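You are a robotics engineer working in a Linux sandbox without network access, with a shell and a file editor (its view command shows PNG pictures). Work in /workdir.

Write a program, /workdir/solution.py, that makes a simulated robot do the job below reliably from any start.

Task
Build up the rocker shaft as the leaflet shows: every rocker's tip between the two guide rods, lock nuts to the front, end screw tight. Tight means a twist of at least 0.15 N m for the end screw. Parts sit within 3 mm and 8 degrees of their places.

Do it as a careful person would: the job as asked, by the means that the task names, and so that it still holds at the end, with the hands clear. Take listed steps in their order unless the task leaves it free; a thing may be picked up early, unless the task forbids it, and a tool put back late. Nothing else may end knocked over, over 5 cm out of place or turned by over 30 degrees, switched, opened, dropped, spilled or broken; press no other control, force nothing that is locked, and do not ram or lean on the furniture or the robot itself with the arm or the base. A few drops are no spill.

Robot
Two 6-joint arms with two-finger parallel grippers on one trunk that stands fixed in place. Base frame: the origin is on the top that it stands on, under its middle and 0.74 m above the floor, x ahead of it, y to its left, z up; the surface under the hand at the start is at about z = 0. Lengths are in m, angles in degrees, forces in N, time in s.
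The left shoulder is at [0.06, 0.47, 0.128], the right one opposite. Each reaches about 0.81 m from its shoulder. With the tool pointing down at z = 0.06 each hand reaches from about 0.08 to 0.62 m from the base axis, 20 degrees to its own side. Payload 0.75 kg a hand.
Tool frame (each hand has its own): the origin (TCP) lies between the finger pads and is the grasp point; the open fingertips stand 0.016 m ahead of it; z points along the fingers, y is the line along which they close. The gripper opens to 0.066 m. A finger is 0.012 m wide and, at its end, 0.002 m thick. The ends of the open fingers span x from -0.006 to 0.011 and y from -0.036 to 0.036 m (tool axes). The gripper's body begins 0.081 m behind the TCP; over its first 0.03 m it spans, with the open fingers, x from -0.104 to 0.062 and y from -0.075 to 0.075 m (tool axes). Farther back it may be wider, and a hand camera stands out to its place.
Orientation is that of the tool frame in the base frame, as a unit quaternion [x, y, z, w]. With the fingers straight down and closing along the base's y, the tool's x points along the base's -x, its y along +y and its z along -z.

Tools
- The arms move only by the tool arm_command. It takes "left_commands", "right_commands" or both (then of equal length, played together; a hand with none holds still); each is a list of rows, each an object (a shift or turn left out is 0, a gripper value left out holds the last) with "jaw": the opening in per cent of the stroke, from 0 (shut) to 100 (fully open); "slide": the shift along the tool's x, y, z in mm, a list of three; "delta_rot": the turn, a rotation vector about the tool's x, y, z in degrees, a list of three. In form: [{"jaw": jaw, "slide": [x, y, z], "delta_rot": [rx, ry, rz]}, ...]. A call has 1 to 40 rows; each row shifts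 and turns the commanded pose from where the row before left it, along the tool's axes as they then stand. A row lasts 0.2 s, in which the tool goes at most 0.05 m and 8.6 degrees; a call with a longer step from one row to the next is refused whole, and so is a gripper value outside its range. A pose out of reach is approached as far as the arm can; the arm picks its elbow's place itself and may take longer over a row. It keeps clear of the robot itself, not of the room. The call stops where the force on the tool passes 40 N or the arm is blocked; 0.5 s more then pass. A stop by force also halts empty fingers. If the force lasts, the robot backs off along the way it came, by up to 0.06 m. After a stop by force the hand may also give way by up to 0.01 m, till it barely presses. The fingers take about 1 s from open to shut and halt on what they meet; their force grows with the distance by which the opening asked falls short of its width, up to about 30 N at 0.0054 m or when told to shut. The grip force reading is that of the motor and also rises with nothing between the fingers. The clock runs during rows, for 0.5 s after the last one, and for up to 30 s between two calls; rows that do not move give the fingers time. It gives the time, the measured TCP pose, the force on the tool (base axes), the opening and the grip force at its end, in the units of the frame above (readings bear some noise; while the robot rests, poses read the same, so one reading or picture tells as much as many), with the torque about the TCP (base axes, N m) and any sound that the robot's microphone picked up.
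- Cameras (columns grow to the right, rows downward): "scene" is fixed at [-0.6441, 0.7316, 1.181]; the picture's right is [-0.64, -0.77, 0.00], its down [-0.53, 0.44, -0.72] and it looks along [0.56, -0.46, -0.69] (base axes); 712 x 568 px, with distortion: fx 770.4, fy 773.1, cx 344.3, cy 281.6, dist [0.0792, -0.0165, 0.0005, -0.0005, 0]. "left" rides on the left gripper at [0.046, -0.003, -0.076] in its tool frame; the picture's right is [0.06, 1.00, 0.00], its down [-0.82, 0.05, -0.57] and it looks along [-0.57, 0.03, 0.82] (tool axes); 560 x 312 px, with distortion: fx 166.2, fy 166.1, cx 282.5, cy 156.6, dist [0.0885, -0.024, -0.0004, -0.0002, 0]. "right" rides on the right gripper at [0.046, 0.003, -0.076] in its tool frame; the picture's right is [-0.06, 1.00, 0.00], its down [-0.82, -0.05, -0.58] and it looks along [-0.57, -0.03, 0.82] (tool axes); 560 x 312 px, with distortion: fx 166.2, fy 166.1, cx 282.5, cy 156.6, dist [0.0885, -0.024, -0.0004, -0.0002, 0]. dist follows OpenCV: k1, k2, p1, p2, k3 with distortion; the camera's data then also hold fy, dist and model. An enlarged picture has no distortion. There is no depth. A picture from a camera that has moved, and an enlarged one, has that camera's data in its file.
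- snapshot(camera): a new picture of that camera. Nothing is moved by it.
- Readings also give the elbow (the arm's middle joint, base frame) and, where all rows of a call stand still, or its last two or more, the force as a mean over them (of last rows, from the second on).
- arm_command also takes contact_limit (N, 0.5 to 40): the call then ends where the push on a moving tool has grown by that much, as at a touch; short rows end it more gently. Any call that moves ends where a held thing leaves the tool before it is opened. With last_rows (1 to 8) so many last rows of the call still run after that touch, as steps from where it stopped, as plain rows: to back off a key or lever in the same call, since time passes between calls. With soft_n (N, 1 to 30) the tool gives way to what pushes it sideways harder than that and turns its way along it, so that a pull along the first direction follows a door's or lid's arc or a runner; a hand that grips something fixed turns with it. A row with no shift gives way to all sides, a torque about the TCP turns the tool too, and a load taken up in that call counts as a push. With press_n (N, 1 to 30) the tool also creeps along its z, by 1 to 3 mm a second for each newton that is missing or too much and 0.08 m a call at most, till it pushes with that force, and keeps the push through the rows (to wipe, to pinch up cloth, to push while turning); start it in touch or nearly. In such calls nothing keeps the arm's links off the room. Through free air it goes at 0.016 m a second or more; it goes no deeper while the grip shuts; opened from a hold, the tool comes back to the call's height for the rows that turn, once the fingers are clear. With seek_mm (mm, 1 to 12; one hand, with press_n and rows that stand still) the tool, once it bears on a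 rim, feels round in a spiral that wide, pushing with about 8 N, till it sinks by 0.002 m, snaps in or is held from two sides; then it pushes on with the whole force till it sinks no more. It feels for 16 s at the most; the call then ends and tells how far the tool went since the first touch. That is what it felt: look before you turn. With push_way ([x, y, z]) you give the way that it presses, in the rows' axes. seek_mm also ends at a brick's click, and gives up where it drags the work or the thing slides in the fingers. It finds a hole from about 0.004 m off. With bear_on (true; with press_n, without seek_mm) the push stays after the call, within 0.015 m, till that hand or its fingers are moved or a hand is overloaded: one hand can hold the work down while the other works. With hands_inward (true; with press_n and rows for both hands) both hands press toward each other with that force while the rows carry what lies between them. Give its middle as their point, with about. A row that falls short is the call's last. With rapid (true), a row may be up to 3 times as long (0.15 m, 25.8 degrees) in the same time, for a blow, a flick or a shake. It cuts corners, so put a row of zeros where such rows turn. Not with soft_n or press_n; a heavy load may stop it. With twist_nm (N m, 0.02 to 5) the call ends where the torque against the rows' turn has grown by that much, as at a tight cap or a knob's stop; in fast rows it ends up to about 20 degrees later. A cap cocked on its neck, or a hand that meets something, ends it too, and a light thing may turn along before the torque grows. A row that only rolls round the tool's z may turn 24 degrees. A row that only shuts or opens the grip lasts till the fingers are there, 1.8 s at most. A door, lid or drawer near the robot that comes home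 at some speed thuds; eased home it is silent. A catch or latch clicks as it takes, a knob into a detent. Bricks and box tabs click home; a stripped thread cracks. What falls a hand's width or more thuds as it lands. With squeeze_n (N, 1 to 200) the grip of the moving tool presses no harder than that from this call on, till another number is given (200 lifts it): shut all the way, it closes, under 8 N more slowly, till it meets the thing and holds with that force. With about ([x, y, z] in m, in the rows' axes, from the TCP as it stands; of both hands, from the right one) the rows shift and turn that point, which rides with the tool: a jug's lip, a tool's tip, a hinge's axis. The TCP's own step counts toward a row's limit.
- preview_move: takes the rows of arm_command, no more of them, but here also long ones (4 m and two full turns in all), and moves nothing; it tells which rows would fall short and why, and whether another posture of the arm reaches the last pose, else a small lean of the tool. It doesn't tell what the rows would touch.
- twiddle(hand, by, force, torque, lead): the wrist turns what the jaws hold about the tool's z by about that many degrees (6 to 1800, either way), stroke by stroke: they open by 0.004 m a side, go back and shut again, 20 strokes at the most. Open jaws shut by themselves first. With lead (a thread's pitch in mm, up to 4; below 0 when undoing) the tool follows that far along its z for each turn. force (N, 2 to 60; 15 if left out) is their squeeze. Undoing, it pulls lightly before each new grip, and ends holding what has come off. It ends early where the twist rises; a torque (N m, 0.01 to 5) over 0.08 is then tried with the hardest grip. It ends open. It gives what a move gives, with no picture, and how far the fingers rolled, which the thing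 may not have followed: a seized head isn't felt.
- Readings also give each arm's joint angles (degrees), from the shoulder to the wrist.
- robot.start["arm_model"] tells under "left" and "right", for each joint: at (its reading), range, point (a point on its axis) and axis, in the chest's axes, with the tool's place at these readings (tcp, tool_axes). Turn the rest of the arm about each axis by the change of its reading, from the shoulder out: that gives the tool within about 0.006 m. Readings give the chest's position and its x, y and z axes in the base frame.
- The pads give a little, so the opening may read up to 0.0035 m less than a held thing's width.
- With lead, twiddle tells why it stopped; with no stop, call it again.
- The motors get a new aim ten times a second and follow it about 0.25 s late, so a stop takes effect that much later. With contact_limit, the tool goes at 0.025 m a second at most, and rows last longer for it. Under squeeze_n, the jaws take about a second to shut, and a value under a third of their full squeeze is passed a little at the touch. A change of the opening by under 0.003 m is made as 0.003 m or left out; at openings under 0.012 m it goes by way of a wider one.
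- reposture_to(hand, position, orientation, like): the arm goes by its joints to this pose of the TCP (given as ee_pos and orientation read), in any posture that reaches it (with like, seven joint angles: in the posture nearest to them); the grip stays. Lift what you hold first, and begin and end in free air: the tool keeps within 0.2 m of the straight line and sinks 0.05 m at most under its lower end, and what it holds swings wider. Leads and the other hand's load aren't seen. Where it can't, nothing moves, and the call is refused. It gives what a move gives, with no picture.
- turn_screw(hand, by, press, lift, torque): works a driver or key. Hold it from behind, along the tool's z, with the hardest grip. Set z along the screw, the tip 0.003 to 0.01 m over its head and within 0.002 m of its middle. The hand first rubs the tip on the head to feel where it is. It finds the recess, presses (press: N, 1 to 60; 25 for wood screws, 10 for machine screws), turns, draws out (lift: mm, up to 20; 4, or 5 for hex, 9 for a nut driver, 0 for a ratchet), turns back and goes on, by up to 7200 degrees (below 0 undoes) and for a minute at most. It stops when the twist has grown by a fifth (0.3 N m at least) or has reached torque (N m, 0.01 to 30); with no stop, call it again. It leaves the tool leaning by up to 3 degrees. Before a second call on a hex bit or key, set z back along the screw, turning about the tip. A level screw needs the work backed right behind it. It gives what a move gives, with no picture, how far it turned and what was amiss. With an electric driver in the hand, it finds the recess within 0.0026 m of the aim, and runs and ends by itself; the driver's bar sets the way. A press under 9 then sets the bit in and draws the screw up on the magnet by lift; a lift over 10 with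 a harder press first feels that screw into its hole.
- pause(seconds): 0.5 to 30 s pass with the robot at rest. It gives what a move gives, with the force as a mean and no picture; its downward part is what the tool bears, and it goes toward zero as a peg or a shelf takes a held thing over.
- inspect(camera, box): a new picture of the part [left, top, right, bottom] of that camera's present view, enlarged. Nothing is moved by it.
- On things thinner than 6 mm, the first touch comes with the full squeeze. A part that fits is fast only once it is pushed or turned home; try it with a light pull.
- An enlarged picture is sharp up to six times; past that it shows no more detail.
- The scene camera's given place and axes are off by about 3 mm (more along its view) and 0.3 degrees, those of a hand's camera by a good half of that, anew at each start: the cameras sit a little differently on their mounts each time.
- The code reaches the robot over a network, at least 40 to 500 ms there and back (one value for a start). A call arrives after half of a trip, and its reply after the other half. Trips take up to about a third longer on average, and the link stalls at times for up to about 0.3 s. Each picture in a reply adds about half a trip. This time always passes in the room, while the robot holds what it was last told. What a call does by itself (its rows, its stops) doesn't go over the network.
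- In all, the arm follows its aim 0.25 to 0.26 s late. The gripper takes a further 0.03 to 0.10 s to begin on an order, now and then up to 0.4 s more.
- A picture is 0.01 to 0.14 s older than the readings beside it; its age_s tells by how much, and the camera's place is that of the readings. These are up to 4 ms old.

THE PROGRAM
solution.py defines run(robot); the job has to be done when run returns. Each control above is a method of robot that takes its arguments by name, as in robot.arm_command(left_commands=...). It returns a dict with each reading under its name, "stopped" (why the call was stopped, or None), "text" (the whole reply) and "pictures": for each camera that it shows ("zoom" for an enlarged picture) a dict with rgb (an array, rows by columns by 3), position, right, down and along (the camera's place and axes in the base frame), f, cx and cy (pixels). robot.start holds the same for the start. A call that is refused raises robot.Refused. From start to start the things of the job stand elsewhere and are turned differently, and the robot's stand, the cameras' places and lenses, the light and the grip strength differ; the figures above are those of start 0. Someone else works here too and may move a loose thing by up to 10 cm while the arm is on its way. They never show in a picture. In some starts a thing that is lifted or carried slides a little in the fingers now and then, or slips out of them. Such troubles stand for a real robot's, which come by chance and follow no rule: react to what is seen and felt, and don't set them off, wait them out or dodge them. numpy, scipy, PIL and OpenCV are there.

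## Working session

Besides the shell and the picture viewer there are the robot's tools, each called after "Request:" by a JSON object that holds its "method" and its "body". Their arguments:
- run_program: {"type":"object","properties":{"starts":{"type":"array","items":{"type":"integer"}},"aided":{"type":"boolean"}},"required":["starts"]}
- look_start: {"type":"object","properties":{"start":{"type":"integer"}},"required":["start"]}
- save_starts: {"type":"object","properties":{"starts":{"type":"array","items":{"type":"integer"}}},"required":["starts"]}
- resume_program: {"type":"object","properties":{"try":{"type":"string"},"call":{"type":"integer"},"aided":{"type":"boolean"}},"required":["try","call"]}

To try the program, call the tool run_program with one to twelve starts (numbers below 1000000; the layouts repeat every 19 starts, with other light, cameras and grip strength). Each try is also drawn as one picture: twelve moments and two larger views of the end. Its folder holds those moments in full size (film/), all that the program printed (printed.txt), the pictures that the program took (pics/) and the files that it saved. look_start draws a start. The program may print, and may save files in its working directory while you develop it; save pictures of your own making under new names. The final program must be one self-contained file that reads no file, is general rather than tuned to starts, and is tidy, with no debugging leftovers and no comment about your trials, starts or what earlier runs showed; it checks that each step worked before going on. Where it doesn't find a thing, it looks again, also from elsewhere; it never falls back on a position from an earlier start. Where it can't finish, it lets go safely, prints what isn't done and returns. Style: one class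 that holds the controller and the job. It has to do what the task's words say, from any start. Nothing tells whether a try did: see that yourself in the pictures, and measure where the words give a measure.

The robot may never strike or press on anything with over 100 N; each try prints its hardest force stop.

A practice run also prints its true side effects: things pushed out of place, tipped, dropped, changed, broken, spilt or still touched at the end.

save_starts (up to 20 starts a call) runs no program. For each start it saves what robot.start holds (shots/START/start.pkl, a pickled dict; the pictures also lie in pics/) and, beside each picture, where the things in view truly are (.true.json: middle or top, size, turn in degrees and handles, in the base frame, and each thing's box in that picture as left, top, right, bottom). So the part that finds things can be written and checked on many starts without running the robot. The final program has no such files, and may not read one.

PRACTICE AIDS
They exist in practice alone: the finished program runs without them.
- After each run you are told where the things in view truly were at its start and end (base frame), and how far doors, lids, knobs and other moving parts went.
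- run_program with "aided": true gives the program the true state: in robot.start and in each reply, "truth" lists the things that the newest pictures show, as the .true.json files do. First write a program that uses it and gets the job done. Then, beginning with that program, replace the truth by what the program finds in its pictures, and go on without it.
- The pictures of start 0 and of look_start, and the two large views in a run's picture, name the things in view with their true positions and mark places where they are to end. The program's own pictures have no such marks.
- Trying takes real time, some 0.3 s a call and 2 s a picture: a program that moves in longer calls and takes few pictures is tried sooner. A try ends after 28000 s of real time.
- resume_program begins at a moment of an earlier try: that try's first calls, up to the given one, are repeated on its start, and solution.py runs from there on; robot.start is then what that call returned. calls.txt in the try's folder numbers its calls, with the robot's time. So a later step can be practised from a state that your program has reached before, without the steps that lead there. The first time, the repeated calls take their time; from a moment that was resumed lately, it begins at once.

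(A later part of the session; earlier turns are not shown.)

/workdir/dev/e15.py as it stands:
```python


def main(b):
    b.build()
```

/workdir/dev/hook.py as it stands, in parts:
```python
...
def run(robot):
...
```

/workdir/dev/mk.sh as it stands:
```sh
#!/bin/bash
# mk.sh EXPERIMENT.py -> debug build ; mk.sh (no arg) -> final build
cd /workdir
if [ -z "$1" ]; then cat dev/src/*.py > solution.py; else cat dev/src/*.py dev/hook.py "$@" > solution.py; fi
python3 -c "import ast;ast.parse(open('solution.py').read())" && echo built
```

```bash
cd /workdir/dev; (timeout 570 python3 mock.py 0 1 2 3 4 5 6 8 9 > /tmp/a.txt 2>&1 & timeout 570 python3 mock.py 10 11 12 13 14 15 16 17 18 > /tmp/b.txt 2>&1; wait; cat /tmp/a.txt /tmp/b.txt | grep -v "^Trying" | cut -c1-220)
```

```text
== 0
The rocker shaft is built up and its end screw is tight.
   t 1214 calls 475 pics 178 get_bearings:47/1 mount:784/29 check_seat:6/0 set_screw:40/1 run_screw_down:130/0 set_key:44/2 tighten:106/1 put_key_back:52/1 clear_hands:5/0
   added exhaust
== 1
   MISHAP ('mount', ('exhaust',), 9) no exhaust was found that a hand can take ['mount', 'choose']
   MISHAP ('mount', ('exhaust',), 9) no exhaust was found that a hand can take ['mount', 'choose']
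   MISHAP ('mount', ('exhaust',), 9) no exhaust was found that a hand can take ['mount', 'choose']
   MISHAP ('mount', ('exhaust',), 9) no exhaust was found that a hand can take ['mount', 'choose']
Stopped: no exhaust was found that a hand can take. Not done: part 10 (exhaust), the check of part 10, part 11 (pedestal), the check of part 11, part 12 (intake), the check of part 12, part 13 (collar), the check of part
   t 587 calls 214 pics 106 get_bearings:47/1 mount:530/11 check_seat:4/0 clear_hands:6/0
== 2
The rocker shaft is built up and its end screw is tight.
   t 1105 calls 444 pics 172 get_bearings:46/1 mount:702/25 check_seat:6/0 set_screw:41/1 run_screw_down:130/0 set_key:57/1 tighten:54/0 put_key_back:64/1 clear_hands:5/0
   added sleeve
== 3
The rocker shaft is built up and its end screw is tight.
   t 1182 calls 466 pics 172 get_bearings:47/1 mount:748/16 check_seat:6/0 set_screw:45/1 run_screw_down:130/0 set_key:42/2 tighten:93/0 put_key_back:59/1 clear_hands:11/0
== 4
The rocker shaft is built up and its end screw is tight.
   t 1208 calls 483 pics 178 get_bearings:50/1 mount:765/21 check_seat:6/0 set_screw:42/1 run_screw_down:130/0 set_key:57/1 tighten:91/0 put_key_back:57/1 clear_hands:10/0
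== 5
The rocker shaft is built up and its end screw is tight.
   t 1165 calls 467 pics 173 get_bearings:47/1 mount:723/18 check_seat:6/0 set_screw:40/1 run_screw_down:130/0 set_key:46/1 tighten:109/1 put_key_back:59/1 clear_hands:5/0
== 6
The rocker shaft is built up and its end screw is tight.
   t 1131 calls 444 pics 172 get_bearings:47/1 mount:740/14 check_seat:6/0 set_screw:40/1 run_screw_down:130/0 set_key:58/1 tighten:49/0 put_key_back:51/1 clear_hands:9/0
== 8
The rocker shaft is built up and its end screw is tight.
   t 1220 calls 487 pics 179 get_bearings:47/1 mount:764/14 check_seat:6/0 set_screw:41/1 run_screw_down:130/0 set_key:60/1 tighten:112/1 put_key_back:52/1 clear_hands:8/0
== 9
The rocker shaft is built up and its end screw is tight.
   t 1102 calls 438 pics 166 get_bearings:50/1 mount:693/14 check_seat:6/0 set_screw:42/1 run_screw_down:130/0 set_key:45/1 tighten:75/0 put_key_back:57/1 clear_hands:5/0
== 10
The rocker shaft is built up and its end screw is tight.
   t 1136 calls 455 pics 172 get_bearings:47/1 mount:712/25 check_seat:6/0 set_screw:41/1 run_screw_down:130/0 set_key:61/2 tighten:81/0 put_key_back:51/1 clear_hands:8/0
== 11
The rocker shaft is built up and its end screw is tight.
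   t 1269 calls 497 pics 190 get_bearings:48/1 mount:840/19 check_seat:6/0 set_screw:43/1 run_screw_down:130/0 set_key:42/1 tighten:91/1 put_key_back:63/1 clear_hands:5/0
== 12
The rocker shaft is built up and its end screw is tight.
   t 1212 calls 478 pics 178 get_bearings:48/1 mount:782/31 check_seat:6/0 set_screw:40/1 run_screw_down:130/0 set_key:44/1 tighten:94/1 put_key_back:63/1 clear_hands:5/0
   added collar
== 13
   MISHAP ('mount', ('pedestal',), 10) no pedestal was found that a hand can take ['mount', 'choose']
   MISHAP ('mount', ('pedestal',), 10) no pedestal was found that a hand can take ['mount', 'choose']
   MISHAP ('mount', ('pedestal',), 10) no pedestal was found that a hand can take ['mount', 'choose']
   MISHAP ('mount', ('pedestal',), 10) no pedestal was found that a hand can take ['mount', 'choose']
Stopped: no pedestal was found that a hand can take. Not done: part 11 (pedestal), the check of part 11, part 12 (intake), the check of part 12, part 13 (collar), the check of part 13, part 14 (cap), the check of part 14
   t 638 calls 242 pics 119 get_bearings:50/1 mount:578/11 check_seat:4/0 clear_hands:6/0
== 14
The rocker shaft is built up and its end screw is tight.
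   t 1192 calls 463 pics 178 get_bearings:47/1 mount:788/16 check_seat:6/0 set_screw:40/1 run_screw_down:130/0 set_key:58/1 tighten:56/0 put_key_back:62/1 clear_hands:5/0
== 15
The rocker shaft is built up and its end screw is tight.
   t 1125 calls 442 pics 172 get_bearings:47/1 mount:734/25 check_seat:6/0 set_screw:44/1 run_screw_down:130/0 set_key:41/2 tighten:54/0 put_key_back:63/1 clear_hands:5/0
== 16
The rocker shaft is built up and its end screw is tight.
   t 1127 calls 437 pics 172 get_bearings:50/1 mount:745/17 check_seat:6/0 set_screw:41/1 run_screw_down:130/0 set_key:44/1 tighten:51/0 put_key_back:51/1 clear_hands:9/0
== 17
The rocker shaft is built up and its end screw is tight.
   t 1198 calls 462 pics 178 get_bearings:47/1 mount:781/17 check_seat:6/0 set_screw:45/1 run_screw_down:130/0 set_key:42/2 tighten:85/0 put_key_back:56/1 clear_hands:5/0
== 18
   MISHAP ('mount', ('pedestal',), 10) no pedestal was found that a hand can take ['mount', 'choose']
   MISHAP ('mount', ('pedestal',), 10) no pedestal was found that a hand can take ['mount', 'choose']
   MISHAP ('mount', ('pedestal',), 10) no pedestal was found that a hand can take ['mount', 'choose']
   MISHAP ('mount', ('pedestal',), 10) no pedestal was found that a hand can take ['mount', 'choose']
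Stopped: no pedestal was found that a hand can take. Not done: part 11 (pedestal), the check of part 11, part 12 (intake), the check of part 12, part 13 (collar), the check of part 13, part 14 (cap), the check of part 14
   t 632 calls 239 pics 119 get_bearings:47/1 mount:575/13 check_seat:4/0 clear_hands:6/0
```

```bash
cd /workdir; cp -r dev/src dev/src_ctx7; dev/mk.sh dev/e15.py
```

```text
built
```

Request:
{"method": "run_program", "body": {"starts": [0,1,2,3,4,5,6,7,8,9,10,11], "aided": true}}

```text
start 0: the program ran to its end; ended at 419 s after 262 calls; force stops 0; side effects: rs intake2 is still touched; picture: runs/033_start0/film.png
truly, at the start (base frame, m): thrust collar middle [0.092, -0.115, 0.005], turned -106.0 degrees; exhaust rocker middle [0.027, 0.161, 0.008], turned -78.0 degrees; shaft pedestal middle [-0.002, -0.153, 0.01], turned -91.0 degrees; intake rocker middle [0.095, 0.197, 0.008], turned -89.0 degrees; spacer sleeve middle [0.152, -0.199, 0.01], turned -124.0 degrees; intake rocker middle [0.164, 0.143, 0.008], turned -89.0 degrees; shaft pedestal middle [0.06, -0.195, 0.01], turned -99.0 degrees; exhaust rocker middle [0.149, 0.26, 0.008], turned -91.0 degrees; spacer sleeve middle [0.098, -0.273, 0.01], turned -121.0 degrees; exhaust rocker middle [0.205, 0.29, 0.008], turned -98.0 degrees; shaft pedestal middle [0.255, -0.082, 0.01], turned -72.0 degrees; intake rocker middle [0.28, 0.03, 0.008], turned -67.0 degrees; thrust collar middle [0.177, -0.123, 0.005], turned -93.0 degrees; shaft end cap middle [0.275, -0.158, 0.006], turned -105.0 degrees; end screw middle [0.261, -0.342, 0.031], turned -78.0 degrees; hex key middle [0.329, -0.328, 0.048], turned -78.0 degrees
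truly, at the end (base frame, m): thrust collar middle [0.092, -0.115, 0.005], turned -106.0 degrees; exhaust rocker middle [0.027, 0.161, 0.008], turned -78.0 degrees; shaft pedestal middle [-0.002, -0.153, 0.01], turned -91.0 degrees; intake rocker middle [0.095, 0.197, 0.008], turned -89.0 degrees; spacer sleeve middle [0.152, -0.199, 0.01], turned -124.0 degrees; intake rocker middle [0.164, 0.143, 0.008], turned -89.0 degrees; shaft pedestal middle [0.06, -0.195, 0.01], turned -99.0 degrees; exhaust rocker middle [0.149, 0.26, 0.008], turned -91.0 degrees; spacer sleeve middle [0.098, -0.273, 0.01], turned -121.0 degrees; exhaust rocker middle [0.149, -0.001, 0.054], turned -89.0 degrees; shaft pedestal middle [0.157, 0.005, 0.072], turned -90.0 degrees; intake rocker middle [0.152, 0.01, 0.31], turned 89.0 degrees; thrust collar middle [0.15, 0.005, 0.041], turned 179.0 degrees; shaft end cap middle [0.275, -0.158, 0.006], turned -105.0 degrees; end screw middle [0.261, -0.342, 0.031], turned -78.0 degrees; hex key middle [0.329, -0.328, 0.048], turned -78.0 degrees
he intake ['clear_hands', 'put_down', 'put_down']
[259 t=415 v84]  jaws 0 F=[0.6, 2.0, -4.9] T=[-0.11, -0.07, -0.02] w=30.8 g=29.8
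[259 t=415 v84] PUT DOWN
Trying again: there is no free place for the intake
[259 t=415 v84] MISHAP there is no free place for the intake ['clear_hands', 'put_down', 'put_down']
[260 t=416 v84]  jaws 0 F=[-0.5, 1.0, -4.8] T=[-0.13, -0.05, -0.04] w=30.8 g=30.3
[260 t=416 v84] PUT DOWN
Trying again: there is no free place for the intake
[260 t=416 v84] MISHAP there is no free place for the intake ['clear_hands', 'put_down', 'put_down']
[261 t=418 v84]  jaws 0 F=[-0.4, 1.0, -3.7] T=[-0.11, -0.05, -0.03] w=30.8 g=30.2
[261 t=418 v84] PUT DOWN
Trying again: there is no free place for the intake
[261 t=418 v84] MISHAP there is no free place for the intake ['clear_hands', 'put_down', 'put_down']
[262 t=419 v84]  jaws 0 F=[0.3, 1.0, -4.7] T=[-0.11, -0.08, -0.04] w=30.8 g=30.1
[262 t=419 v84] PUT DOWN
The hands are not clear: there is no free place for the intake.

start 1: the program ran to its end; ended at 1426 s after 864 calls; force stops 0; side effects: none; picture: runs/033_start1/film.png
truly, at the start (base frame, m): thrust collar middle [0.105, 0.004, 0.005], turned -87.0 degrees; shaft pedestal middle [0.087, -0.11, 0.01], turned -109.0 degrees; intake rocker middle [0.083, 0.174, 0.008], turned -84.0 degrees; spacer sleeve middle [0.11, -0.242, 0.01], turned -79.0 degrees; intake rocker middle [0.328, 0.086, 0.008], turned -100.0 degrees; shaft pedestal middle [0.294, -0.04, 0.01], turned -126.0 degrees; exhaust rocker middle [0.201, 0.325, 0.008], turned -76.0 degrees; spacer sleeve middle [0.314, -0.121, 0.01], turned -103.0 degrees; exhaust rocker middle [0.203, 0.199, 0.008], turned -74.0 degrees; shaft pedestal middle [0.412, -0.058, 0.01], turned -95.0 degrees; intake rocker middle [0.286, 0.227, 0.008], turned -57.0 degrees; thrust collar middle [0.185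, -0.079, 0.005], turned -107.0 degrees; shaft end cap middle [0.184, -0.155, 0.006], turned -71.0 degrees; end screw middle [0.272, -0.281, 0.031], turned -112.0 degrees; hex key middle [0.337, -0.307, 0.048], turned -112.0 degrees; screw block middle [0.305, -0.294, 0.018], turned -112.0 degrees
truly, at the end (base frame, m): thrust collar middle [0.2, 0.055, 0.247], turned -151.0 degrees; exhaust rocker middle [0.199, 0.049, 0.198], turned -89.0 degrees; shaft pedestal middle [0.207, 0.055, 0.216], turned -90.0 degrees; intake rocker middle [0.199, 0.049, 0.234], turned -90.0 degrees; spacer sleeve middle [0.2, 0.055, 0.18], turned 152.0 degrees; intake rocker middle [0.198, 0.049, 0.126], turned -94.0 degrees; shaft pedestal middle [0.207, 0.055, 0.144], turned -93.0 degrees; exhaust rocker middle [0.199, 0.049, 0.162], turned -86.0 degrees; spacer sleeve middle [0.2, 0.055, 0.108], turned 119.0 degrees; exhaust rocker middle [0.198, 0.05, 0.054], turned -94.0 degrees; shaft pedestal middle [0.207, 0.055, 0.072], turned -92.0 degrees; intake rocker middle [0.199, 0.049, 0.09], turned -86.0 degrees; thrust collar middle [0.2, 0.055, 0.041], turned 150.0 degrees; shaft end cap middle [0.2, 0.055, 0.259], turned 136.0 degrees; end screw middle [0.2, 0.055, 0.26], turned 103.0 degrees; hex key middle [0.2, 0.055, 0.31], turned 70.0 degrees
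 axis [0.24 0.56] yaw 71.1 agree 0.80   jig [203.82  57.96]
[853 t=1407 v225]  slide [211.55  27.41 360.31] err [ 1.05  1.24 -0.34 -0.21  0.16  0.15] F=[0.9, 0.9, 4.3] T=[-0.08, 0.18, 0.08] w=35.6 g=0.1
[854 t=1407 v226]  track key ok p [203.85  58.14 266.88] axis [0.23 0.58] yaw 71.1 agree 0.89   jig [203.82  57.96]
[858 t=1412 v226]  settle [ 1.25  1.12 -0.57 -0.28  0.13  0.16] -> [ 0.22 -0.65  1.14  0.43 -0.1  -0.03] 4 moves
[859 t=1413 v226]  slide [206.1   36.05 352.31] err [-0.4  -1.14 -0.43 -0.06 -0.02  0.08] F=[0.7, -1.2, 2.6] T=[-0.11, 0.19, 0.0] w=35.6 g=0.0
[860 t=1414 v226]  jaws 0 F=[-4.5, -7.0, -0.4] T=[0.14, 0.05, -0.08] w=22.6 g=30.1
[861 t=1416 v226]  jaws 36.0 F=[-4.1, -6.3, -2.3] T=[0.0, -0.1, -0.19] w=35.6 g=0.0
[862 t=1418 v226]  slide [222.49  10.12 376.39] err [-1.02 -1.08 -0.56  0.08 -0.06  0.15] F=[1.0, 3.4, -2.4] T=[0.04, -0.18, -0.01] w=35.6 g=0.1
Stopped: the fingers did not catch the key. Not done: putting the key back.
[862 t=1418 v226] MARK clear_hands

start 2: the program ran to its end; ended at 705 s after 414 calls; force stops 0; side effects: none; picture: runs/033_start2/film.png
truly, at the start (base frame, m): thrust collar middle [0.133, -0.034, 0.005], turned -85.0 degrees; exhaust rocker middle [0.09, 0.133, 0.008], turned -112.0 degrees; shaft pedestal middle [0.175, -0.196, 0.01], turned -98.0 degrees; intake rocker middle [0.194, 0.178, 0.008], turned -69.0 degrees; spacer sleeve middle [0.203, -0.257, 0.01], turned -76.0 degrees; intake rocker middle [0.264, 0.137, 0.008], turned -95.0 degrees; shaft pedestal middle [0.359, -0.108, 0.01], turned -70.0 degrees; exhaust rocker middle [0.153, 0.283, 0.008], turned -53.0 degrees; spacer sleeve middle [0.253, -0.205, 0.01], turned -121.0 degrees; exhaust rocker middle [0.313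, 0.286, 0.008], turned -105.0 degrees; shaft pedestal middle [0.357, -0.183, 0.01], turned -128.0 degrees; intake rocker middle [0.439, 0.091, 0.008], turned -98.0 degrees; thrust collar middle [0.265, -0.138, 0.005], turned -69.0 degrees; shaft end cap middle [0.34, -0.279, 0.006], turned -88.0 degrees; end screw middle [0.207, -0.34, 0.031], turned -124.0 degrees; hex key middle [0.265, -0.379, 0.048], turned -124.0 degrees
truly, at the end (base frame, m): thrust collar middle [0.133, -0.034, 0.005], turned -85.0 degrees; exhaust rocker middle [0.249, -0.001, 0.054], turned -92.0 degrees; shaft pedestal middle [0.175, -0.196, 0.01], turned -98.0 degrees; intake rocker middle [0.25, -0.001, 0.126], turned -85.0 degrees; spacer sleeve middle [0.25, 0.005, 0.18], turned 135.0 degrees; intake rocker middle [0.249, -0.001, 0.09], turned -85.0 degrees; shaft pedestal middle [0.257, 0.004, 0.072], turned -93.0 degrees; exhaust rocker middle [0.153, 0.283, 0.008], turned -53.0 degrees; spacer sleeve middle [0.25, 0.005, 0.108], turned 87.0 degrees; exhaust rocker middle [0.249, -0.001, 0.162], turned -89.0 degrees; shaft pedestal middle [0.257, 0.005, 0.144], turned -93.0 degrees; intake rocker middle [0.439, 0.091, 0.008], turned -98.0 degrees; thrust collar middle [0.25, 0.006, 0.041], turned 150.0 degrees; shaft end cap middle [0.34, -0.279, 0.006], turned -88.0 degrees; end screw middle [0.207, -0.34, 0.031], turned -124.0 degrees; hex key middle [0.265, -0.379, 0.048], turned -124.0 degrees
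arm can: row 2 (row 2: the arm would meet the robot's body; short by 0.009 m and 0.0 degrees)
Trying again: the arm was stopped
[406 t=695 v134] MISHAP the arm was stopped ['mount', 'pick', 'pick', 'slide', 'slide']
[406 t=695 v134] PICK exhaust [154.7  284.05] yaw -53 left cost 15.3 61.0 lean 30 head -45 [ 36.85 -22.23 163.64  47.91  34.21  77.  ]
[410 t=697 v136]  track exhaust ok p [154.68 284.09  -0.  ] axis [-0.  0.] yaw -52.9 agree 0.98   jig [250.82  -0.55]
   [411 arm_command]  left hand out of reach, approached as far as the arm can: row 2 (row 2: the arm would meet the robot's body; short by 0.009 m and 0.0 degrees)
Stopped: the arm was stopped. Not done: part 10 (exhaust), the check of part 10, part 11 (pedestal), the check of part 11, part 12 (intake), the check of part 12, part 13 (collar), the check of part 13, part 14 (cap), the check of part 14, the end screw, running the screw down, setting the key, tightening, putting the key back.
[411 t=699 v136] MARK clear_hands

start 3: the program ran to its end; ended at 1711 s after 1016 calls; force stops 0; side effects: none; picture: runs/033_start3/film.png
truly, at the start (base frame, m): thrust collar middle [0.213, -0.132, 0.005], turned -77.0 degrees; exhaust rocker middle [0.091, 0.326, 0.008], turned -54.0 degrees; shaft pedestal middle [0.08, -0.073, 0.01], turned -89.0 degrees; intake rocker middle [0.052, 0.108, 0.008], turned -84.0 degrees; intake rocker middle [0.332, 0.072, 0.008], turned -76.0 degrees; shaft pedestal middle [0.326, -0.069, 0.01], turned -62.0 degrees; exhaust rocker middle [0.196, 0.32, 0.008], turned -75.0 degrees; spacer sleeve middle [0.315, -0.163, 0.01], turned -90.0 degrees; exhaust rocker middle [0.356, 0.264, 0.008], turned -112.0 degrees; shaft pedestal middle [0.392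, -0.12, 0.01], turned -93.0 degrees; intake rocker middle [0.177, 0.208, 0.008], turned -72.0 degrees; thrust collar middle [0.209, -0.066, 0.005], turned -57.0 degrees; shaft end cap middle [0.164, -0.262, 0.006], turned -107.0 degrees; end screw middle [0.246, -0.285, 0.031], turned -79.0 degrees; hex key middle [0.314, -0.271, 0.048], turned -79.0 degrees; screw block middle [0.28, -0.278, 0.018], turned -79.0 degrees
truly, at the end (base frame, m): thrust collar middle [0.2, 0.055, 0.041], turned 150.0 degrees; exhaust rocker middle [0.199, 0.049, 0.198], turned -89.0 degrees; shaft pedestal middle [0.207, 0.055, 0.216], turned -90.0 degrees; intake rocker middle [0.198, 0.049, 0.234], turned -91.0 degrees; spacer sleeve middle [0.2, 0.055, 0.18], turned -137.0 degrees; intake rocker middle [0.199, 0.049, 0.09], turned -85.0 degrees; shaft pedestal middle [0.207, 0.055, 0.072], turned -94.0 degrees; exhaust rocker middle [0.199, 0.049, 0.054], turned -87.0 degrees; spacer sleeve middle [0.2, 0.055, 0.108], turned 158.0 degrees; exhaust rocker middle [0.199, 0.049, 0.162], turned -88.0 degrees; shaft pedestal middle [0.207, 0.055, 0.144], turned -93.0 degrees; intake rocker middle [0.199, 0.049, 0.126], turned -85.0 degrees; thrust collar middle [0.2, 0.055, 0.247], turned -134.0 degrees; shaft end cap middle [0.2, 0.055, 0.26], turned 106.0 degrees; end screw middle [0.199, 0.059, 0.269], turned -179.0 degrees; hex key middle [0.314, -0.271, 0.048], turned -79.0 degrees
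the held thing left the tool; the commanded pose is now the measured one
Trying again: the arm was stopped
[625 t=1176 v190] MISHAP the arm was stopped ['set_screw', 'insert', 'nudge', 'nudge']
[626 t=1177 v190]  jaws 0 F=[0.3, 0.4, -0.3] T=[0.02, 0.11, -0.03] w=0.0 g=19.3
[626 t=1177 v190] LOSE screw [200.23  53.37 272.38]
[629 t=1185 v190]  jaws 66.0 F=[-1.1, 0.1, -1.4] T=[0.08, -0.01, -0.04] w=66.0 g=0.0
[650 t=1213 v205]  jaws 66.0 F=[1.4, -0.5, -0.5] T=[0.09, -0.03, 0.03] w=66.0 g=0.1
Trying again: the screw was not found
[726 t=1316 v262] MISHAP the screw was not found ['set_screw', 'needed']
Trying again: the screw was not found
[822 t=1445 v334] MISHAP the screw was not found ['set_screw', 'needed']
Trying again: the screw was not found
[918 t=1576 v406] MISHAP the screw was not found ['set_screw', 'needed']
Stopped: the screw was not found. Not done: the end screw, running the screw down, setting the key, tightening, putting the key back.
[1014 t=1706 v478] MARK clear_hands

start 4: the program ran to its end; ended at 1378 s after 814 calls; force stops 0; side effects: none; picture: runs/033_start4/film.png
truly, at the start (base frame, m): thrust collar middle [0.103, -0.089, 0.005], turned -122.0 degrees; exhaust rocker middle [0.019, 0.247, 0.008], turned -86.0 degrees; shaft pedestal middle [0.036, -0.175, 0.01], turned -72.0 degrees; intake rocker middle [0.094, 0.061, 0.008], turned -120.0 degrees; spacer sleeve middle [0.195, -0.185, 0.01], turned -100.0 degrees; intake rocker middle [0.19, 0.146, 0.008], turned -69.0 degrees; shaft pedestal middle [0.293, -0.112, 0.01], turned -73.0 degrees; exhaust rocker middle [0.202, 0.26, 0.008], turned -93.0 degrees; spacer sleeve middle [0.119, -0.288, 0.01], turned -60.0 degrees; exhaust rocker middle [0.321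, 0.255, 0.008], turned -119.0 degrees; shaft pedestal middle [0.41, -0.081, 0.01], turned -68.0 degrees; intake rocker middle [0.281, 0.141, 0.008], turned -73.0 degrees; thrust collar middle [0.324, -0.019, 0.005], turned -89.0 degrees; shaft end cap middle [0.404, -0.142, 0.006], turned -83.0 degrees; end screw middle [0.214, -0.359, 0.031], turned -90.0 degrees; hex key middle [0.284, -0.36, 0.048], turned -90.0 degrees
truly, at the end (base frame, m): thrust collar middle [0.2, 0.005, 0.247], turned 166.0 degrees; exhaust rocker middle [0.199, -0.001, 0.198], turned -90.0 degrees; shaft pedestal middle [0.207, 0.005, 0.216], turned -90.0 degrees; intake rocker middle [0.199, -0.001, 0.126], turned -87.0 degrees; spacer sleeve middle [0.2, 0.005, 0.108], turned 119.0 degrees; intake rocker middle [0.199, -0.001, 0.234], turned -90.0 degrees; shaft pedestal middle [0.207, 0.005, 0.144], turned -90.0 degrees; exhaust rocker middle [0.199, -0.001, 0.054], turned -90.0 degrees; spacer sleeve middle [0.2, 0.005, 0.18], turned 160.0 degrees; exhaust rocker middle [0.199, -0.001, 0.162], turned -85.0 degrees; shaft pedestal middle [0.207, 0.005, 0.072], turned -93.0 degrees; intake rocker middle [0.199, -0.001, 0.09], turned -86.0 degrees; thrust collar middle [0.2, 0.005, 0.041], turned 180.0 degrees; shaft end cap middle [0.2, 0.005, 0.259], turned -165.0 degrees; end screw middle [0.2, 0.005, 0.26], turned 177.0 degrees; hex key middle [0.284, -0.36, 0.048], turned -90.0 degrees
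1.0, -1.6, 2.8] T=[0.13, 0.01, 0.08] w=15.6 g=7.4
[807 t=1362 v219]  nudge z 19.0 err [ 1.01 -0.51  0.83 -0.07 -1.17 -1.55] F=[0.4, -1.4, 3.2] T=[-0.05, 0.04, -0.02] w=15.6 g=7.3
[808 t=1364 v219]  nudge z 12.5 err [ 0.47  0.77 -0.51  0.54 -0.51  0.08] F=[6.2, -1.6, 0.7] T=[0.02, 0.23, 0.09] w=15.6 g=7.4
[809 t=1365 v219]  nudge z 6.0 err [-0.02  0.71 -1.1   0.01 -0.64 -0.63] F=[-0.9, 1.3, 4.9] T=[0.03, 0.2, 0.08] w=15.6 g=7.4
[810 t=1366 v219]  jaws 36 F=[0.0, 1.7, 3.9] T=[-0.01, 0.18, 0.07] w=35.3 g=0.1
[811 t=1369 v219]  slide [ 282.78 -396.49  119.59] err [ 0.03  0.74  0.   -0.13 -0.06  0.24] F=[0.3, 1.2, -6.3] T=[-0.04, -0.24, -0.05] w=35.3 g=0.2
[812 t=1369 v220]  track key ok p [ 281.4  -356.69    5.9 ] axis [-0.44 -0.81] yaw -90.3 agree 0.94   jig [200.36   8.02]
[812 t=1369 v220]  track block ok p [ 281.46 -356.64    0.01] axis [-0.01  0.  ] yaw -90.9 agree 0.94   jig [200.36   8.02]
The rocker shaft is built up and its end screw is tight.
[812 t=1369 v220] MARK clear_hands

start 5: the program ran to its end; ended at 2320 s after 1730 calls; force stops 0; side effects: none; picture: runs/033_start5/film.png
truly, at the start (base frame, m): thrust collar middle [0.028, -0.078, 0.005], turned -120.0 degrees; exhaust rocker middle [0.05, 0.207, 0.008], turned -88.0 degrees; shaft pedestal middle [0.106, -0.2, 0.01], turned -97.0 degrees; intake rocker middle [0.079, 0.09, 0.008], turned -73.0 degrees; spacer sleeve middle [0.237, -0.202, 0.01], turned -67.0 degrees; intake rocker middle [0.178, 0.148, 0.008], turned -72.0 degrees; shaft pedestal middle [0.304, -0.076, 0.01], turned -102.0 degrees; exhaust rocker middle [0.197, 0.25, 0.008], turned -119.0 degrees; spacer sleeve middle [0.328, -0.196, 0.01], turned -121.0 degrees; exhaust rocker middle [0.291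, 0.295, 0.008], turned -105.0 degrees; shaft pedestal middle [0.385, -0.149, 0.01], turned -94.0 degrees; intake rocker middle [0.275, 0.159, 0.008], turned -84.0 degrees; thrust collar middle [0.218, -0.131, 0.005], turned -81.0 degrees; shaft end cap middle [0.228, -0.319, 0.006], turned -76.0 degrees; end screw middle [0.079, -0.323, 0.031], turned -109.0 degrees; hex key middle [0.145, -0.345, 0.048], turned -109.0 degrees
truly, at the end (base frame, m): thrust collar middle [0.2, 0.005, 0.041], turned 152.0 degrees; exhaust rocker middle [-0.047, 0.227, 0.008], turned -140.0 degrees; shaft pedestal middle [0.106, -0.2, 0.01], turned -97.0 degrees; intake rocker middle [0.079, 0.09, 0.008], turned -73.0 degrees; spacer sleeve middle [0.2, 0.005, 0.108], turned 121.0 degrees; intake rocker middle [0.199, -0.001, 0.126], turned -85.0 degrees; shaft pedestal middle [0.207, 0.005, 0.144], turned -93.0 degrees; exhaust rocker middle [0.199, -0.001, 0.162], turned -87.0 degrees; spacer sleeve middle [0.2, 0.005, 0.18], turned 104.0 degrees; exhaust rocker middle [0.198, 0.0, 0.054], turned -92.0 degrees; shaft pedestal middle [0.207, 0.005, 0.072], turned -90.0 degrees; intake rocker middle [0.199, -0.001, 0.09], turned -86.0 degrees; thrust collar middle [0.218, -0.131, 0.005], turned -81.0 degrees; shaft end cap middle [0.228, -0.319, 0.006], turned -76.0 degrees; end screw middle [0.079, -0.323, 0.031], turned -109.0 degrees; hex key middle [0.145, -0.345, 0.048], turned -109.0 degrees
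MISHAP the fingers did not catch the exhaust ['mount', 'pick', 'pick']
[1455 t=1994 v906]  jaws 66.0 F=[1.6, 0.6, -2.7] T=[-0.06, 0.09, -0.07] w=66.0 g=0.0
[1458 t=2004 v907] LOSE exhaust [-27.37 240.4    0.  ]
[1458 t=2004 v907] NEW exhaust [-40.44 234.37] -144
[1496 t=2046 v936] LOSE sleeve [-161.39  199.02    0.  ]
Trying again: no exhaust was found that a hand can take
[1552 t=2111 v978] MISHAP no exhaust was found that a hand can take ['mount', 'choose']
Trying again: no exhaust was found that a hand can take
[1640 t=2213 v1044] MISHAP no exhaust was found that a hand can take ['mount', 'choose']
Stopped: no exhaust was found that a hand can take. Not done: part 10 (exhaust), the check of part 10, part 11 (pedestal), the check of part 11, part 12 (intake), the check of part 12, part 13 (collar), the check of part 13, part 14 (cap), the check of part 14, the end screw, running the screw down, setting the key, tightening, putting the key back.
[1728 t=2316 v1110] MARK clear_hands

start 6: the program ran to its end; ended at 653 s after 374 calls; force stops 0; side effects: none; picture: runs/033_start6/film.png
truly, at the start (base frame, m): thrust collar middle [0.152, -0.074, 0.005], turned -118.0 degrees; exhaust rocker middle [0.136, 0.313, 0.008], turned -122.0 degrees; shaft pedestal middle [0.081, -0.128, 0.01], turned -71.0 degrees; intake rocker middle [0.071, 0.117, 0.008], turned -83.0 degrees; spacer sleeve middle [0.028, -0.212, 0.01], turned -69.0 degrees; intake rocker middle [0.311, 0.098, 0.008], turned -87.0 degrees; shaft pedestal middle [0.219, -0.126, 0.01], turned -93.0 degrees; exhaust rocker middle [0.214, 0.274, 0.008], turned -101.0 degrees; spacer sleeve middle [0.31, -0.128, 0.01], turned -111.0 degrees; exhaust rocker middle [0.311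, 0.327, 0.008], turned -103.0 degrees; shaft pedestal middle [0.293, -0.059, 0.01], turned -66.0 degrees; intake rocker middle [0.285, 0.199, 0.008], turned -89.0 degrees; thrust collar middle [0.21, -0.074, 0.005], turned -90.0 degrees; shaft end cap middle [0.356, -0.18, 0.006], turned -105.0 degrees; end screw middle [0.112, -0.312, 0.031], turned -60.0 degrees; hex key middle [0.173, -0.277, 0.048], turned -60.0 degrees
truly, at the end (base frame, m): thrust collar middle [0.152, -0.074, 0.005], turned -118.0 degrees; exhaust rocker middle [0.136, 0.313, 0.008], turned -122.0 degrees; shaft pedestal middle [0.081, -0.128, 0.01], turned -71.0 degrees; intake rocker middle [0.071, 0.117, 0.008], turned -83.0 degrees; spacer sleeve middle [0.028, -0.212, 0.01], turned -69.0 degrees; intake rocker middle [0.199, 0.049, 0.09], turned -86.0 degrees; shaft pedestal middle [0.207, 0.055, 0.144], turned -91.0 degrees; exhaust rocker middle [0.199, 0.049, 0.054], turned -86.0 degrees; spacer sleeve middle [0.2, 0.055, 0.108], turned 117.0 degrees; exhaust rocker middle [0.311, 0.327, 0.008], turned -103.0 degrees; shaft pedestal middle [0.207, 0.055, 0.072], turned -91.0 degrees; intake rocker middle [0.199, 0.049, 0.126], turned -85.0 degrees; thrust collar middle [0.2, 0.055, 0.041], turned 150.0 degrees; shaft end cap middle [0.356, -0.18, 0.006], turned -105.0 degrees; end screw middle [0.112, -0.312, 0.031], turned -60.0 degrees; hex key middle [0.173, -0.277, 0.048], turned -60.0 degrees
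.36  44.51]
[368 t=643 v119]  track exhaust ok p [135.97 320.27  -0.  ] axis [-0.  0.] yaw -122.1 agree 1.00   jig [194.92  58.29]
[369 t=645 v119]  slide [142.48 326.21  35.56] err [-0.72  0.41  0.17  0.05 -0.13  0.13] F=[1.0, -2.0, 3.0] T=[0.08, 0.04, 0.02] w=51.1 g=0.0
[370 t=645 v120]  track exhaust ok p [135.97 320.28  -0.  ] axis [-0.  0.] yaw -122.1 agree 1.00   jig [194.92  58.29]
   [371 arm_command]  left hand out of reach, approached as far as the arm can: row 1 (row 1: the arm would meet the robot's body; short by 0.004 m and 0.0 degrees)
Stopped: the arm was stopped. Not done: part 8 (exhaust), the check of part 8, part 9 (sleeve), the check of part 9, part 10 (exhaust), the check of part 10, part 11 (pedestal), the check of part 11, part 12 (intake), the check of part 12, part 13 (collar), the check of part 13, part 14 (cap), the check of part 14, the end screw, running the screw down, setting the key, tightening, putting the key back.
[371 t=647 v120] MARK clear_hands

start 7: the program ran to its end; ended at 733 s after 372 calls; force stops 0; side effects: none; picture: runs/033_start7/film.png
truly, at the start (base frame, m): thrust collar middle [0.097, -0.033, 0.005], turned -120.0 degrees; exhaust rocker middle [0.124, 0.127, 0.008], turned -63.0 degrees; shaft pedestal middle [0.143, -0.201, 0.01], turned -114.0 degrees; intake rocker middle [0.2, 0.155, 0.008], turned -93.0 degrees; spacer sleeve middle [0.088, -0.121, 0.01], turned -106.0 degrees; intake rocker middle [0.267, 0.147, 0.008], turned -75.0 degrees; shaft pedestal middle [0.264, -0.183, 0.01], turned -77.0 degrees; exhaust rocker middle [0.211, 0.269, 0.008], turned -80.0 degrees; spacer sleeve middle [0.167, -0.272, 0.01], turned -98.0 degrees; exhaust rocker middle [0.334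, 0.253, 0.008], turned -87.0 degrees; shaft pedestal middle [0.431, -0.16, 0.01], turned -104.0 degrees; intake rocker middle [0.342, 0.09, 0.008], turned -79.0 degrees; thrust collar middle [0.368, -0.086, 0.005], turned -73.0 degrees; shaft end cap middle [0.415, -0.227, 0.006], turned -56.0 degrees; end screw middle [0.257, -0.327, 0.031], turned -95.0 degrees; hex key middle [0.327, -0.332, 0.048], turned -95.0 degrees
truly, at the end (base frame, m): thrust collar middle [0.097, -0.033, 0.005], turned -120.0 degrees; exhaust rocker middle [0.124, 0.127, 0.008], turned -63.0 degrees; shaft pedestal middle [0.257, 0.005, 0.144], turned -93.0 degrees; intake rocker middle [0.249, -0.001, 0.126], turned -85.0 degrees; spacer sleeve middle [0.088, -0.121, 0.01], turned -106.0 degrees; intake rocker middle [0.267, 0.147, 0.008], turned -75.0 degrees; shaft pedestal middle [0.264, -0.183, 0.01], turned -77.0 degrees; exhaust rocker middle [0.249, -0.001, 0.162], turned -86.0 degrees; spacer sleeve middle [0.25, 0.005, 0.108], turned 121.0 degrees; exhaust rocker middle [0.249, -0.001, 0.054], turned -90.0 degrees; shaft pedestal middle [0.257, 0.005, 0.072], turned -91.0 degrees; intake rocker middle [0.249, -0.001, 0.09], turned -86.0 degrees; thrust collar middle [0.25, 0.005, 0.041], turned 120.0 degrees; shaft end cap middle [0.415, -0.227, 0.006], turned -56.0 degrees; end screw middle [0.257, -0.327, 0.031], turned -95.0 degrees; hex key middle [0.327, -0.332, 0.048], turned -95.0 degrees
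ead -150 [ 70.5   24.68 101.91  21.94  79.84  34.28]
Trying again: no clear way for the arm
[370 t=698 v119] MISHAP no clear way for the arm ['mount', 'pick', 'pick', 'travel', 'route']
[370 t=698 v119] PICK sleeve [  92.82 -123.85] yaw -4 right cost 0.3 46.0 lean 30 head -150 [ 70.5   24.68 101.91  21.94  79.84  34.28]
Trying again: no clear way for the arm
[370 t=698 v119] MISHAP no clear way for the arm ['mount', 'pick', 'pick', 'travel', 'route']
[370 t=698 v119] PICK sleeve [  92.82 -123.85] yaw -4 right cost 0.3 46.0 lean 30 head -150 [ 70.5   24.68 101.91  21.94  79.84  34.28]
Stopped: no clear way for the arm. Not done: part 9 (sleeve), the check of part 9, part 10 (exhaust), the check of part 10, part 11 (pedestal), the check of part 11, part 12 (intake), the check of part 12, part 13 (collar), the check of part 13, part 14 (cap), the check of part 14, the end screw, running the screw down, setting the key, tightening, putting the key back.
[370 t=698 v119] MARK clear_hands

start 8: the program ran to its end; ended at 205 s after 123 calls; force stops 0; side effects: none; picture: runs/033_start8/film.png
truly, at the start (base frame, m): thrust collar middle [0.098, -0.053, 0.005], turned -98.0 degrees; exhaust rocker middle [0.025, 0.186, 0.008], turned -122.0 degrees; shaft pedestal middle [0.054, -0.144, 0.01], turned -107.0 degrees; intake rocker middle [0.12, 0.154, 0.008], turned -122.0 degrees; spacer sleeve middle [0.233, -0.133, 0.01], turned -63.0 degrees; intake rocker middle [0.227, 0.184, 0.008], turned -90.0 degrees; shaft pedestal middle [0.335, -0.065, 0.01], turned -56.0 degrees; exhaust rocker middle [0.093, 0.296, 0.008], turned -88.0 degrees; spacer sleeve middle [0.33, -0.125, 0.01], turned -113.0 degrees; exhaust rocker middle [0.181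, 0.33, 0.008], turned -120.0 degrees; shaft pedestal middle [0.425, -0.026, 0.01], turned -125.0 degrees; intake rocker middle [0.283, 0.222, 0.008], turned -100.0 degrees; thrust collar middle [0.326, 0.017, 0.005], turned -94.0 degrees; shaft end cap middle [0.231, -0.208, 0.006], turned -70.0 degrees; end screw middle [0.086, -0.277, 0.031], turned -115.0 degrees; leaflet middle [0.449, 0.325, 0.133], turned -98.0 degrees
truly, at the end (base frame, m): thrust collar middle [0.2, 0.055, 0.041], turned -150.0 degrees; exhaust rocker middle [0.025, 0.186, 0.008], turned -122.0 degrees; shaft pedestal middle [0.054, -0.144, 0.01], turned -107.0 degrees; intake rocker middle [0.12, 0.154, 0.008], turned -122.0 degrees; spacer sleeve middle [0.233, -0.133, 0.01], turned -63.0 degrees; intake rocker middle [0.227, 0.184, 0.008], turned -90.0 degrees; shaft pedestal middle [0.335, -0.065, 0.01], turned -56.0 degrees; exhaust rocker middle [0.093, 0.296, 0.008], turned -88.0 degrees; spacer sleeve middle [0.33, -0.125, 0.01], turned -113.0 degrees; exhaust rocker middle [0.181, 0.33, 0.008], turned -120.0 degrees; shaft pedestal middle [0.425, -0.026, 0.01], turned -125.0 degrees; intake rocker middle [0.283, 0.222, 0.008], turned -100.0 degrees; thrust collar middle [0.326, 0.017, 0.005], turned -94.0 degrees; shaft end cap middle [0.231, -0.208, 0.006], turned -70.0 degrees; end screw middle [0.086, -0.277, 0.031], turned -115.0 degrees; hex key middle [0.15, -0.306, 0.048], turned -115.0 degrees
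-1.3, 4.3] T=[0.05, 0.15, 0.0] w=50.2 g=0.2
[119 t=196 v51]  track exhaust ok p [185.23 332.56  -0.  ] axis [0. 0.] yaw -120.6 agree 0.99   jig [199.78  53.7 ]
   [120 arm_command]  left hand out of reach, approached as far as the arm can: row 3 (row 3: the arm would meet the robot's body; short by 0.004 m and 0.0 degrees)
Stopped: the arm was stopped. Not done: part 2 (exhaust), the check of part 2, part 3 (pedestal), the check of part 3, part 4 (intake), the check of part 4, part 5 (sleeve), the check of part 5, part 6 (intake), the check of part 6, part 7 (pedestal), the check of part 7, part 8 (exhaust), the check of part 8, part 9 (sleeve), the check of part 9, part 10 (exhaust), the check of part 10, part 11 (pedestal), the check of part 11, part 12 (intake), the check of part 12, part 13 (collar), the check of part 13, part 14 (cap), the check of part 14, the end screw, running the screw down, setting the key, tightening, putting the key back.
[120 t=198 v51] MARK clear_hands

start 9: the program ran to its end; ended at 1606 s after 883 calls; force stops 0; side effects: none; picture: runs/033_start9/film.png
truly, at the start (base frame, m): thrust collar middle [0.083, -0.021, 0.005], turned -63.0 degrees; exhaust rocker middle [0.102, 0.169, 0.008], turned -97.0 degrees; shaft pedestal middle [0.104, -0.113, 0.01], turned -82.0 degrees; intake rocker middle [0.135, 0.067, 0.008], turned -114.0 degrees; spacer sleeve middle [0.204, -0.217, 0.01], turned -91.0 degrees; intake rocker middle [0.194, 0.187, 0.008], turned -76.0 degrees; shaft pedestal middle [0.341, -0.131, 0.01], turned -75.0 degrees; exhaust rocker middle [0.242, 0.294, 0.008], turned -97.0 degrees; spacer sleeve middle [0.386, -0.194, 0.01], turned -105.0 degrees; exhaust rocker middle [0.259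, 0.191, 0.008], turned -94.0 degrees; shaft pedestal middle [0.441, -0.112, 0.01], turned -91.0 degrees; intake rocker middle [0.391, 0.042, 0.008], turned -105.0 degrees; thrust collar middle [0.359, -0.062, 0.005], turned -123.0 degrees; shaft end cap middle [0.388, -0.252, 0.006], turned -76.0 degrees; end screw middle [0.27, -0.364, 0.031], turned -61.0 degrees; hex key middle [0.331, -0.33, 0.048], turned -61.0 degrees
truly, at the end (base frame, m): thrust collar middle [0.25, 0.005, 0.247], turned -134.0 degrees; exhaust rocker middle [0.249, -0.001, 0.198], turned -90.0 degrees; shaft pedestal middle [0.257, 0.005, 0.216], turned -89.0 degrees; intake rocker middle [0.249, -0.001, 0.126], turned -90.0 degrees; spacer sleeve middle [0.25, 0.005, 0.108], turned 116.0 degrees; intake rocker middle [0.249, -0.001, 0.234], turned -90.0 degrees; shaft pedestal middle [0.257, 0.005, 0.072], turned -91.0 degrees; exhaust rocker middle [0.249, -0.001, 0.162], turned -85.0 degrees; spacer sleeve middle [0.25, 0.005, 0.18], turned 120.0 degrees; exhaust rocker middle [0.249, -0.001, 0.054], turned -85.0 degrees; shaft pedestal middle [0.257, 0.005, 0.144], turned -92.0 degrees; intake rocker middle [0.249, -0.001, 0.09], turned -85.0 degrees; thrust collar middle [0.25, 0.005, 0.041], turned 180.0 degrees; shaft end cap middle [0.25, 0.005, 0.259], turned 167.0 degrees; end screw middle [0.25, 0.005, 0.26], turned 167.0 degrees; hex key middle [0.332, -0.331, 0.048], turned -59.0 degrees
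-9.5, -1.2, 0.8] T=[0.0, 0.03, -0.08] w=15.5 g=7.5
[876 t=1588 v219]  nudge z 19.0 err [ 1.38 -0.29  0.01 -0.58 -0.68 -0.53] F=[-9.1, -1.0, 1.7] T=[0.05, 0.24, -0.04] w=15.5 g=7.5
[877 t=1589 v219]  nudge z 12.5 err [-0.33  0.12 -0.29 -0.56 -0.67 -0.49] F=[-4.8, -2.2, 3.2] T=[-0.05, 0.21, 0.12] w=15.5 g=7.5
[878 t=1591 v219]  nudge z 6.0 err [-1.18 -0.25 -0.37 -0.31 -0.16 -0.24] F=[3.1, -2.1, 5.0] T=[0.06, 0.18, -0.05] w=15.5 g=8.3
[879 t=1592 v219]  jaws 36 F=[2.5, -0.9, 4.3] T=[-0.03, 0.2, -0.03] w=35.7 g=0.1
[880 t=1595 v219]  slide [ 342.44 -363.06  117.03] err [ 0.58 -0.41  1.01 -0.2  -0.23 -0.25] F=[-2.0, -0.1, -5.5] T=[0.04, -0.22, -0.1] w=35.7 g=0.1
[881 t=1595 v220]  track key ok p [ 323.   -330.58    5.7 ] axis [ 0.47 -0.73] yaw -59.6 agree 0.93   jig [243.6    4.47]
[881 t=1595 v220]  track block ok p [ 323.01 -330.57   -0.01] axis [0. 0.] yaw -61.2 agree 1.00   jig [243.6    4.47]
The rocker shaft is built up and its end screw is tight.
[881 t=1595 v220] MARK clear_hands

start 10: the program ran to its end; ended at 528 s after 358 calls; force stops 0; side effects: none; picture: runs/033_start10/film.png
truly, at the start (base frame, m): thrust collar middle [0.06, -0.063, 0.005], turned -114.0 degrees; exhaust rocker middle [0.072, 0.239, 0.008], turned -121.0 degrees; shaft pedestal middle [0.127, -0.132, 0.01], turned -100.0 degrees; intake rocker middle [0.151, 0.185, 0.008], turned -85.0 degrees; spacer sleeve middle [0.22, -0.259, 0.01], turned -89.0 degrees; intake rocker middle [0.227, 0.208, 0.008], turned -91.0 degrees; shaft pedestal middle [0.274, -0.062, 0.01], turned -93.0 degrees; exhaust rocker middle [0.171, 0.35, 0.008], turned -74.0 degrees; spacer sleeve middle [0.226, -0.139, 0.01], turned -54.0 degrees; exhaust rocker middle [0.293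, 0.35, 0.008], turned -127.0 degrees; shaft pedestal middle [0.378, -0.117, 0.01], turned -75.0 degrees; intake rocker middle [0.383, 0.071, 0.008], turned -111.0 degrees; thrust collar middle [0.113, -0.074, 0.005], turned -73.0 degrees; shaft end cap middle [0.206, -0.212, 0.006], turned -88.0 degrees; end screw middle [0.084, -0.293, 0.031], turned -115.0 degrees; hex key middle [0.147, -0.323, 0.048], turned -115.0 degrees
truly, at the end (base frame, m): thrust collar middle [0.06, -0.063, 0.005], turned -114.0 degrees; exhaust rocker middle [0.072, 0.239, 0.008], turned -121.0 degrees; shaft pedestal middle [0.185, -0.072, 0.01], turned -92.0 degrees; intake rocker middle [0.199, 0.049, 0.126], turned -92.0 degrees; spacer sleeve middle [0.2, 0.055, 0.108], turned 154.0 degrees; intake rocker middle [0.199, 0.049, 0.09], turned -90.0 degrees; shaft pedestal middle [0.207, 0.055, 0.144], turned -91.0 degrees; exhaust rocker middle [0.171, 0.35, 0.008], turned -74.0 degrees; spacer sleeve middle [0.226, -0.139, 0.01], turned -54.0 degrees; exhaust rocker middle [0.199, 0.049, 0.054], turned -86.0 degrees; shaft pedestal middle [0.207, 0.055, 0.072], turned -93.0 degrees; intake rocker middle [0.383, 0.071, 0.008], turned -111.0 degrees; thrust collar middle [0.2, 0.055, 0.041], turned -155.0 degrees; shaft end cap middle [0.206, -0.212, 0.006], turned -88.0 degrees; end screw middle [0.084, -0.293, 0.031], turned -115.0 degrees; hex key middle [0.147, -0.323, 0.048], turned -115.0 degrees
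9]
[352 t=518 v116]  track exhaust ok p [ 75.   245.61   0.01] axis [-0.    0.01] yaw -120.2 agree 1.00   jig [200.11  57.83]
[353 t=520 v116]  slide [ 78.82 252.18  36.33] err [-0.01  0.86  0.77  0.07 -0.12  0.1 ] F=[0.1, -0.7, 5.2] T=[0.08, 0.03, -0.01] w=50.8 g=0.1
[354 t=520 v117]  track exhaust ok p [ 74.99 245.63   0.01] axis [-0.    0.01] yaw -120.2 agree 0.97   jig [200.11  57.83]
   [355 arm_command]  left hand out of reach, approached as far as the arm can: row 3 (row 3: the arm would meet the robot's body; short by 0.004 m and 0.0 degrees)
Stopped: the arm was stopped. Not done: part 8 (exhaust), the check of part 8, part 9 (sleeve), the check of part 9, part 10 (exhaust), the check of part 10, part 11 (pedestal), the check of part 11, part 12 (intake), the check of part 12, part 13 (collar), the check of part 13, part 14 (cap), the check of part 14, the end screw, running the screw down, setting the key, tightening, putting the key back.
[355 t=522 v117] MARK clear_hands

start 11: the program ran to its end; ended at 170 s after 86 calls; force stops 0; side effects: none; picture: runs/033_start11/film.png
truly, at the start (base frame, m): thrust collar middle [0.068, -0.074, 0.005], turned -68.0 degrees; exhaust rocker middle [-0.02, 0.187, 0.008], turned -99.0 degrees; shaft pedestal middle [0.098, -0.15, 0.01], turned -68.0 degrees; intake rocker middle [0.048, 0.121, 0.008], turned -108.0 degrees; spacer sleeve middle [-0.002, -0.115, 0.01], turned -56.0 degrees; intake rocker middle [0.138, 0.205, 0.008], turned -85.0 degrees; shaft pedestal middle [0.265, -0.07, 0.01], turned -94.0 degrees; exhaust rocker middle [0.063, 0.273, 0.008], turned -55.0 degrees; spacer sleeve middle [0.235, -0.154, 0.01], turned -58.0 degrees; exhaust rocker middle [0.205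, 0.357, 0.008], turned -62.0 degrees; shaft pedestal middle [0.334, -0.02, 0.01], turned -56.0 degrees; intake rocker middle [0.304, 0.07, 0.008], turned -127.0 degrees; thrust collar middle [0.184, -0.061, 0.005], turned -90.0 degrees; shaft end cap middle [0.342, -0.106, 0.006], turned -73.0 degrees; end screw middle [0.22, -0.283, 0.031], turned -79.0 degrees; leaflet middle [0.438, 0.43, 0.133], turned -89.0 degrees
truly, at the end (base frame, m): thrust collar middle [0.068, -0.074, 0.005], turned -68.0 degrees; exhaust rocker middle [-0.02, 0.187, 0.008], turned -99.0 degrees; shaft pedestal middle [0.098, -0.15, 0.01], turned -68.0 degrees; intake rocker middle [0.048, 0.121, 0.008], turned -108.0 degrees; spacer sleeve middle [-0.002, -0.115, 0.01], turned -56.0 degrees; intake rocker middle [0.138, 0.205, 0.008], turned -85.0 degrees; shaft pedestal middle [0.265, -0.07, 0.01], turned -94.0 degrees; exhaust rocker middle [0.063, 0.273, 0.008], turned -55.0 degrees; spacer sleeve middle [0.235, -0.154, 0.01], turned -58.0 degrees; exhaust rocker middle [0.205, 0.357, 0.008], turned -62.0 degrees; shaft pedestal middle [0.334, -0.02, 0.01], turned -56.0 degrees; intake rocker middle [0.304, 0.07, 0.008], turned -127.0 degrees; thrust collar middle [0.15, 0.055, 0.041], turned -176.0 degrees; shaft end cap middle [0.342, -0.106, 0.006], turned -73.0 degrees; end screw middle [0.22, -0.283, 0.031], turned -79.0 degrees; hex key middle [0.289, -0.27, 0.048], turned -79.0 degrees
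 'pick', 'travel']
[81 t=161 v34] PICK exhaust [211.99 354.03] yaw -62 left cost 5.0 51.0 lean 24 head -15 [ 11.51 -25.   162.76  33.24  39.69  85.5 ]
   [83 arm_command]  left hand out of reach, approached as far as the arm can: row 1 (row 1: the arm would meet the robot's body; short by 0.005 m and 1.0 degrees)
Stopped: the arm was stopped on its way. Not done: part 2 (exhaust), the check of part 2, part 3 (pedestal), the check of part 3, part 4 (intake), the check of part 4, part 5 (sleeve), the check of part 5, part 6 (intake), the check of part 6, part 7 (pedestal), the check of part 7, part 8 (exhaust), the check of part 8, part 9 (sleeve), the check of part 9, part 10 (exhaust), the check of part 10, part 11 (pedestal), the check of part 11, part 12 (intake), the check of part 12, part 13 (collar), the check of part 13, part 14 (cap), the check of part 14, the end screw, running the screw down, setting the key, tightening, putting the key back.
[83 t=164 v34] MARK clear_hands
```

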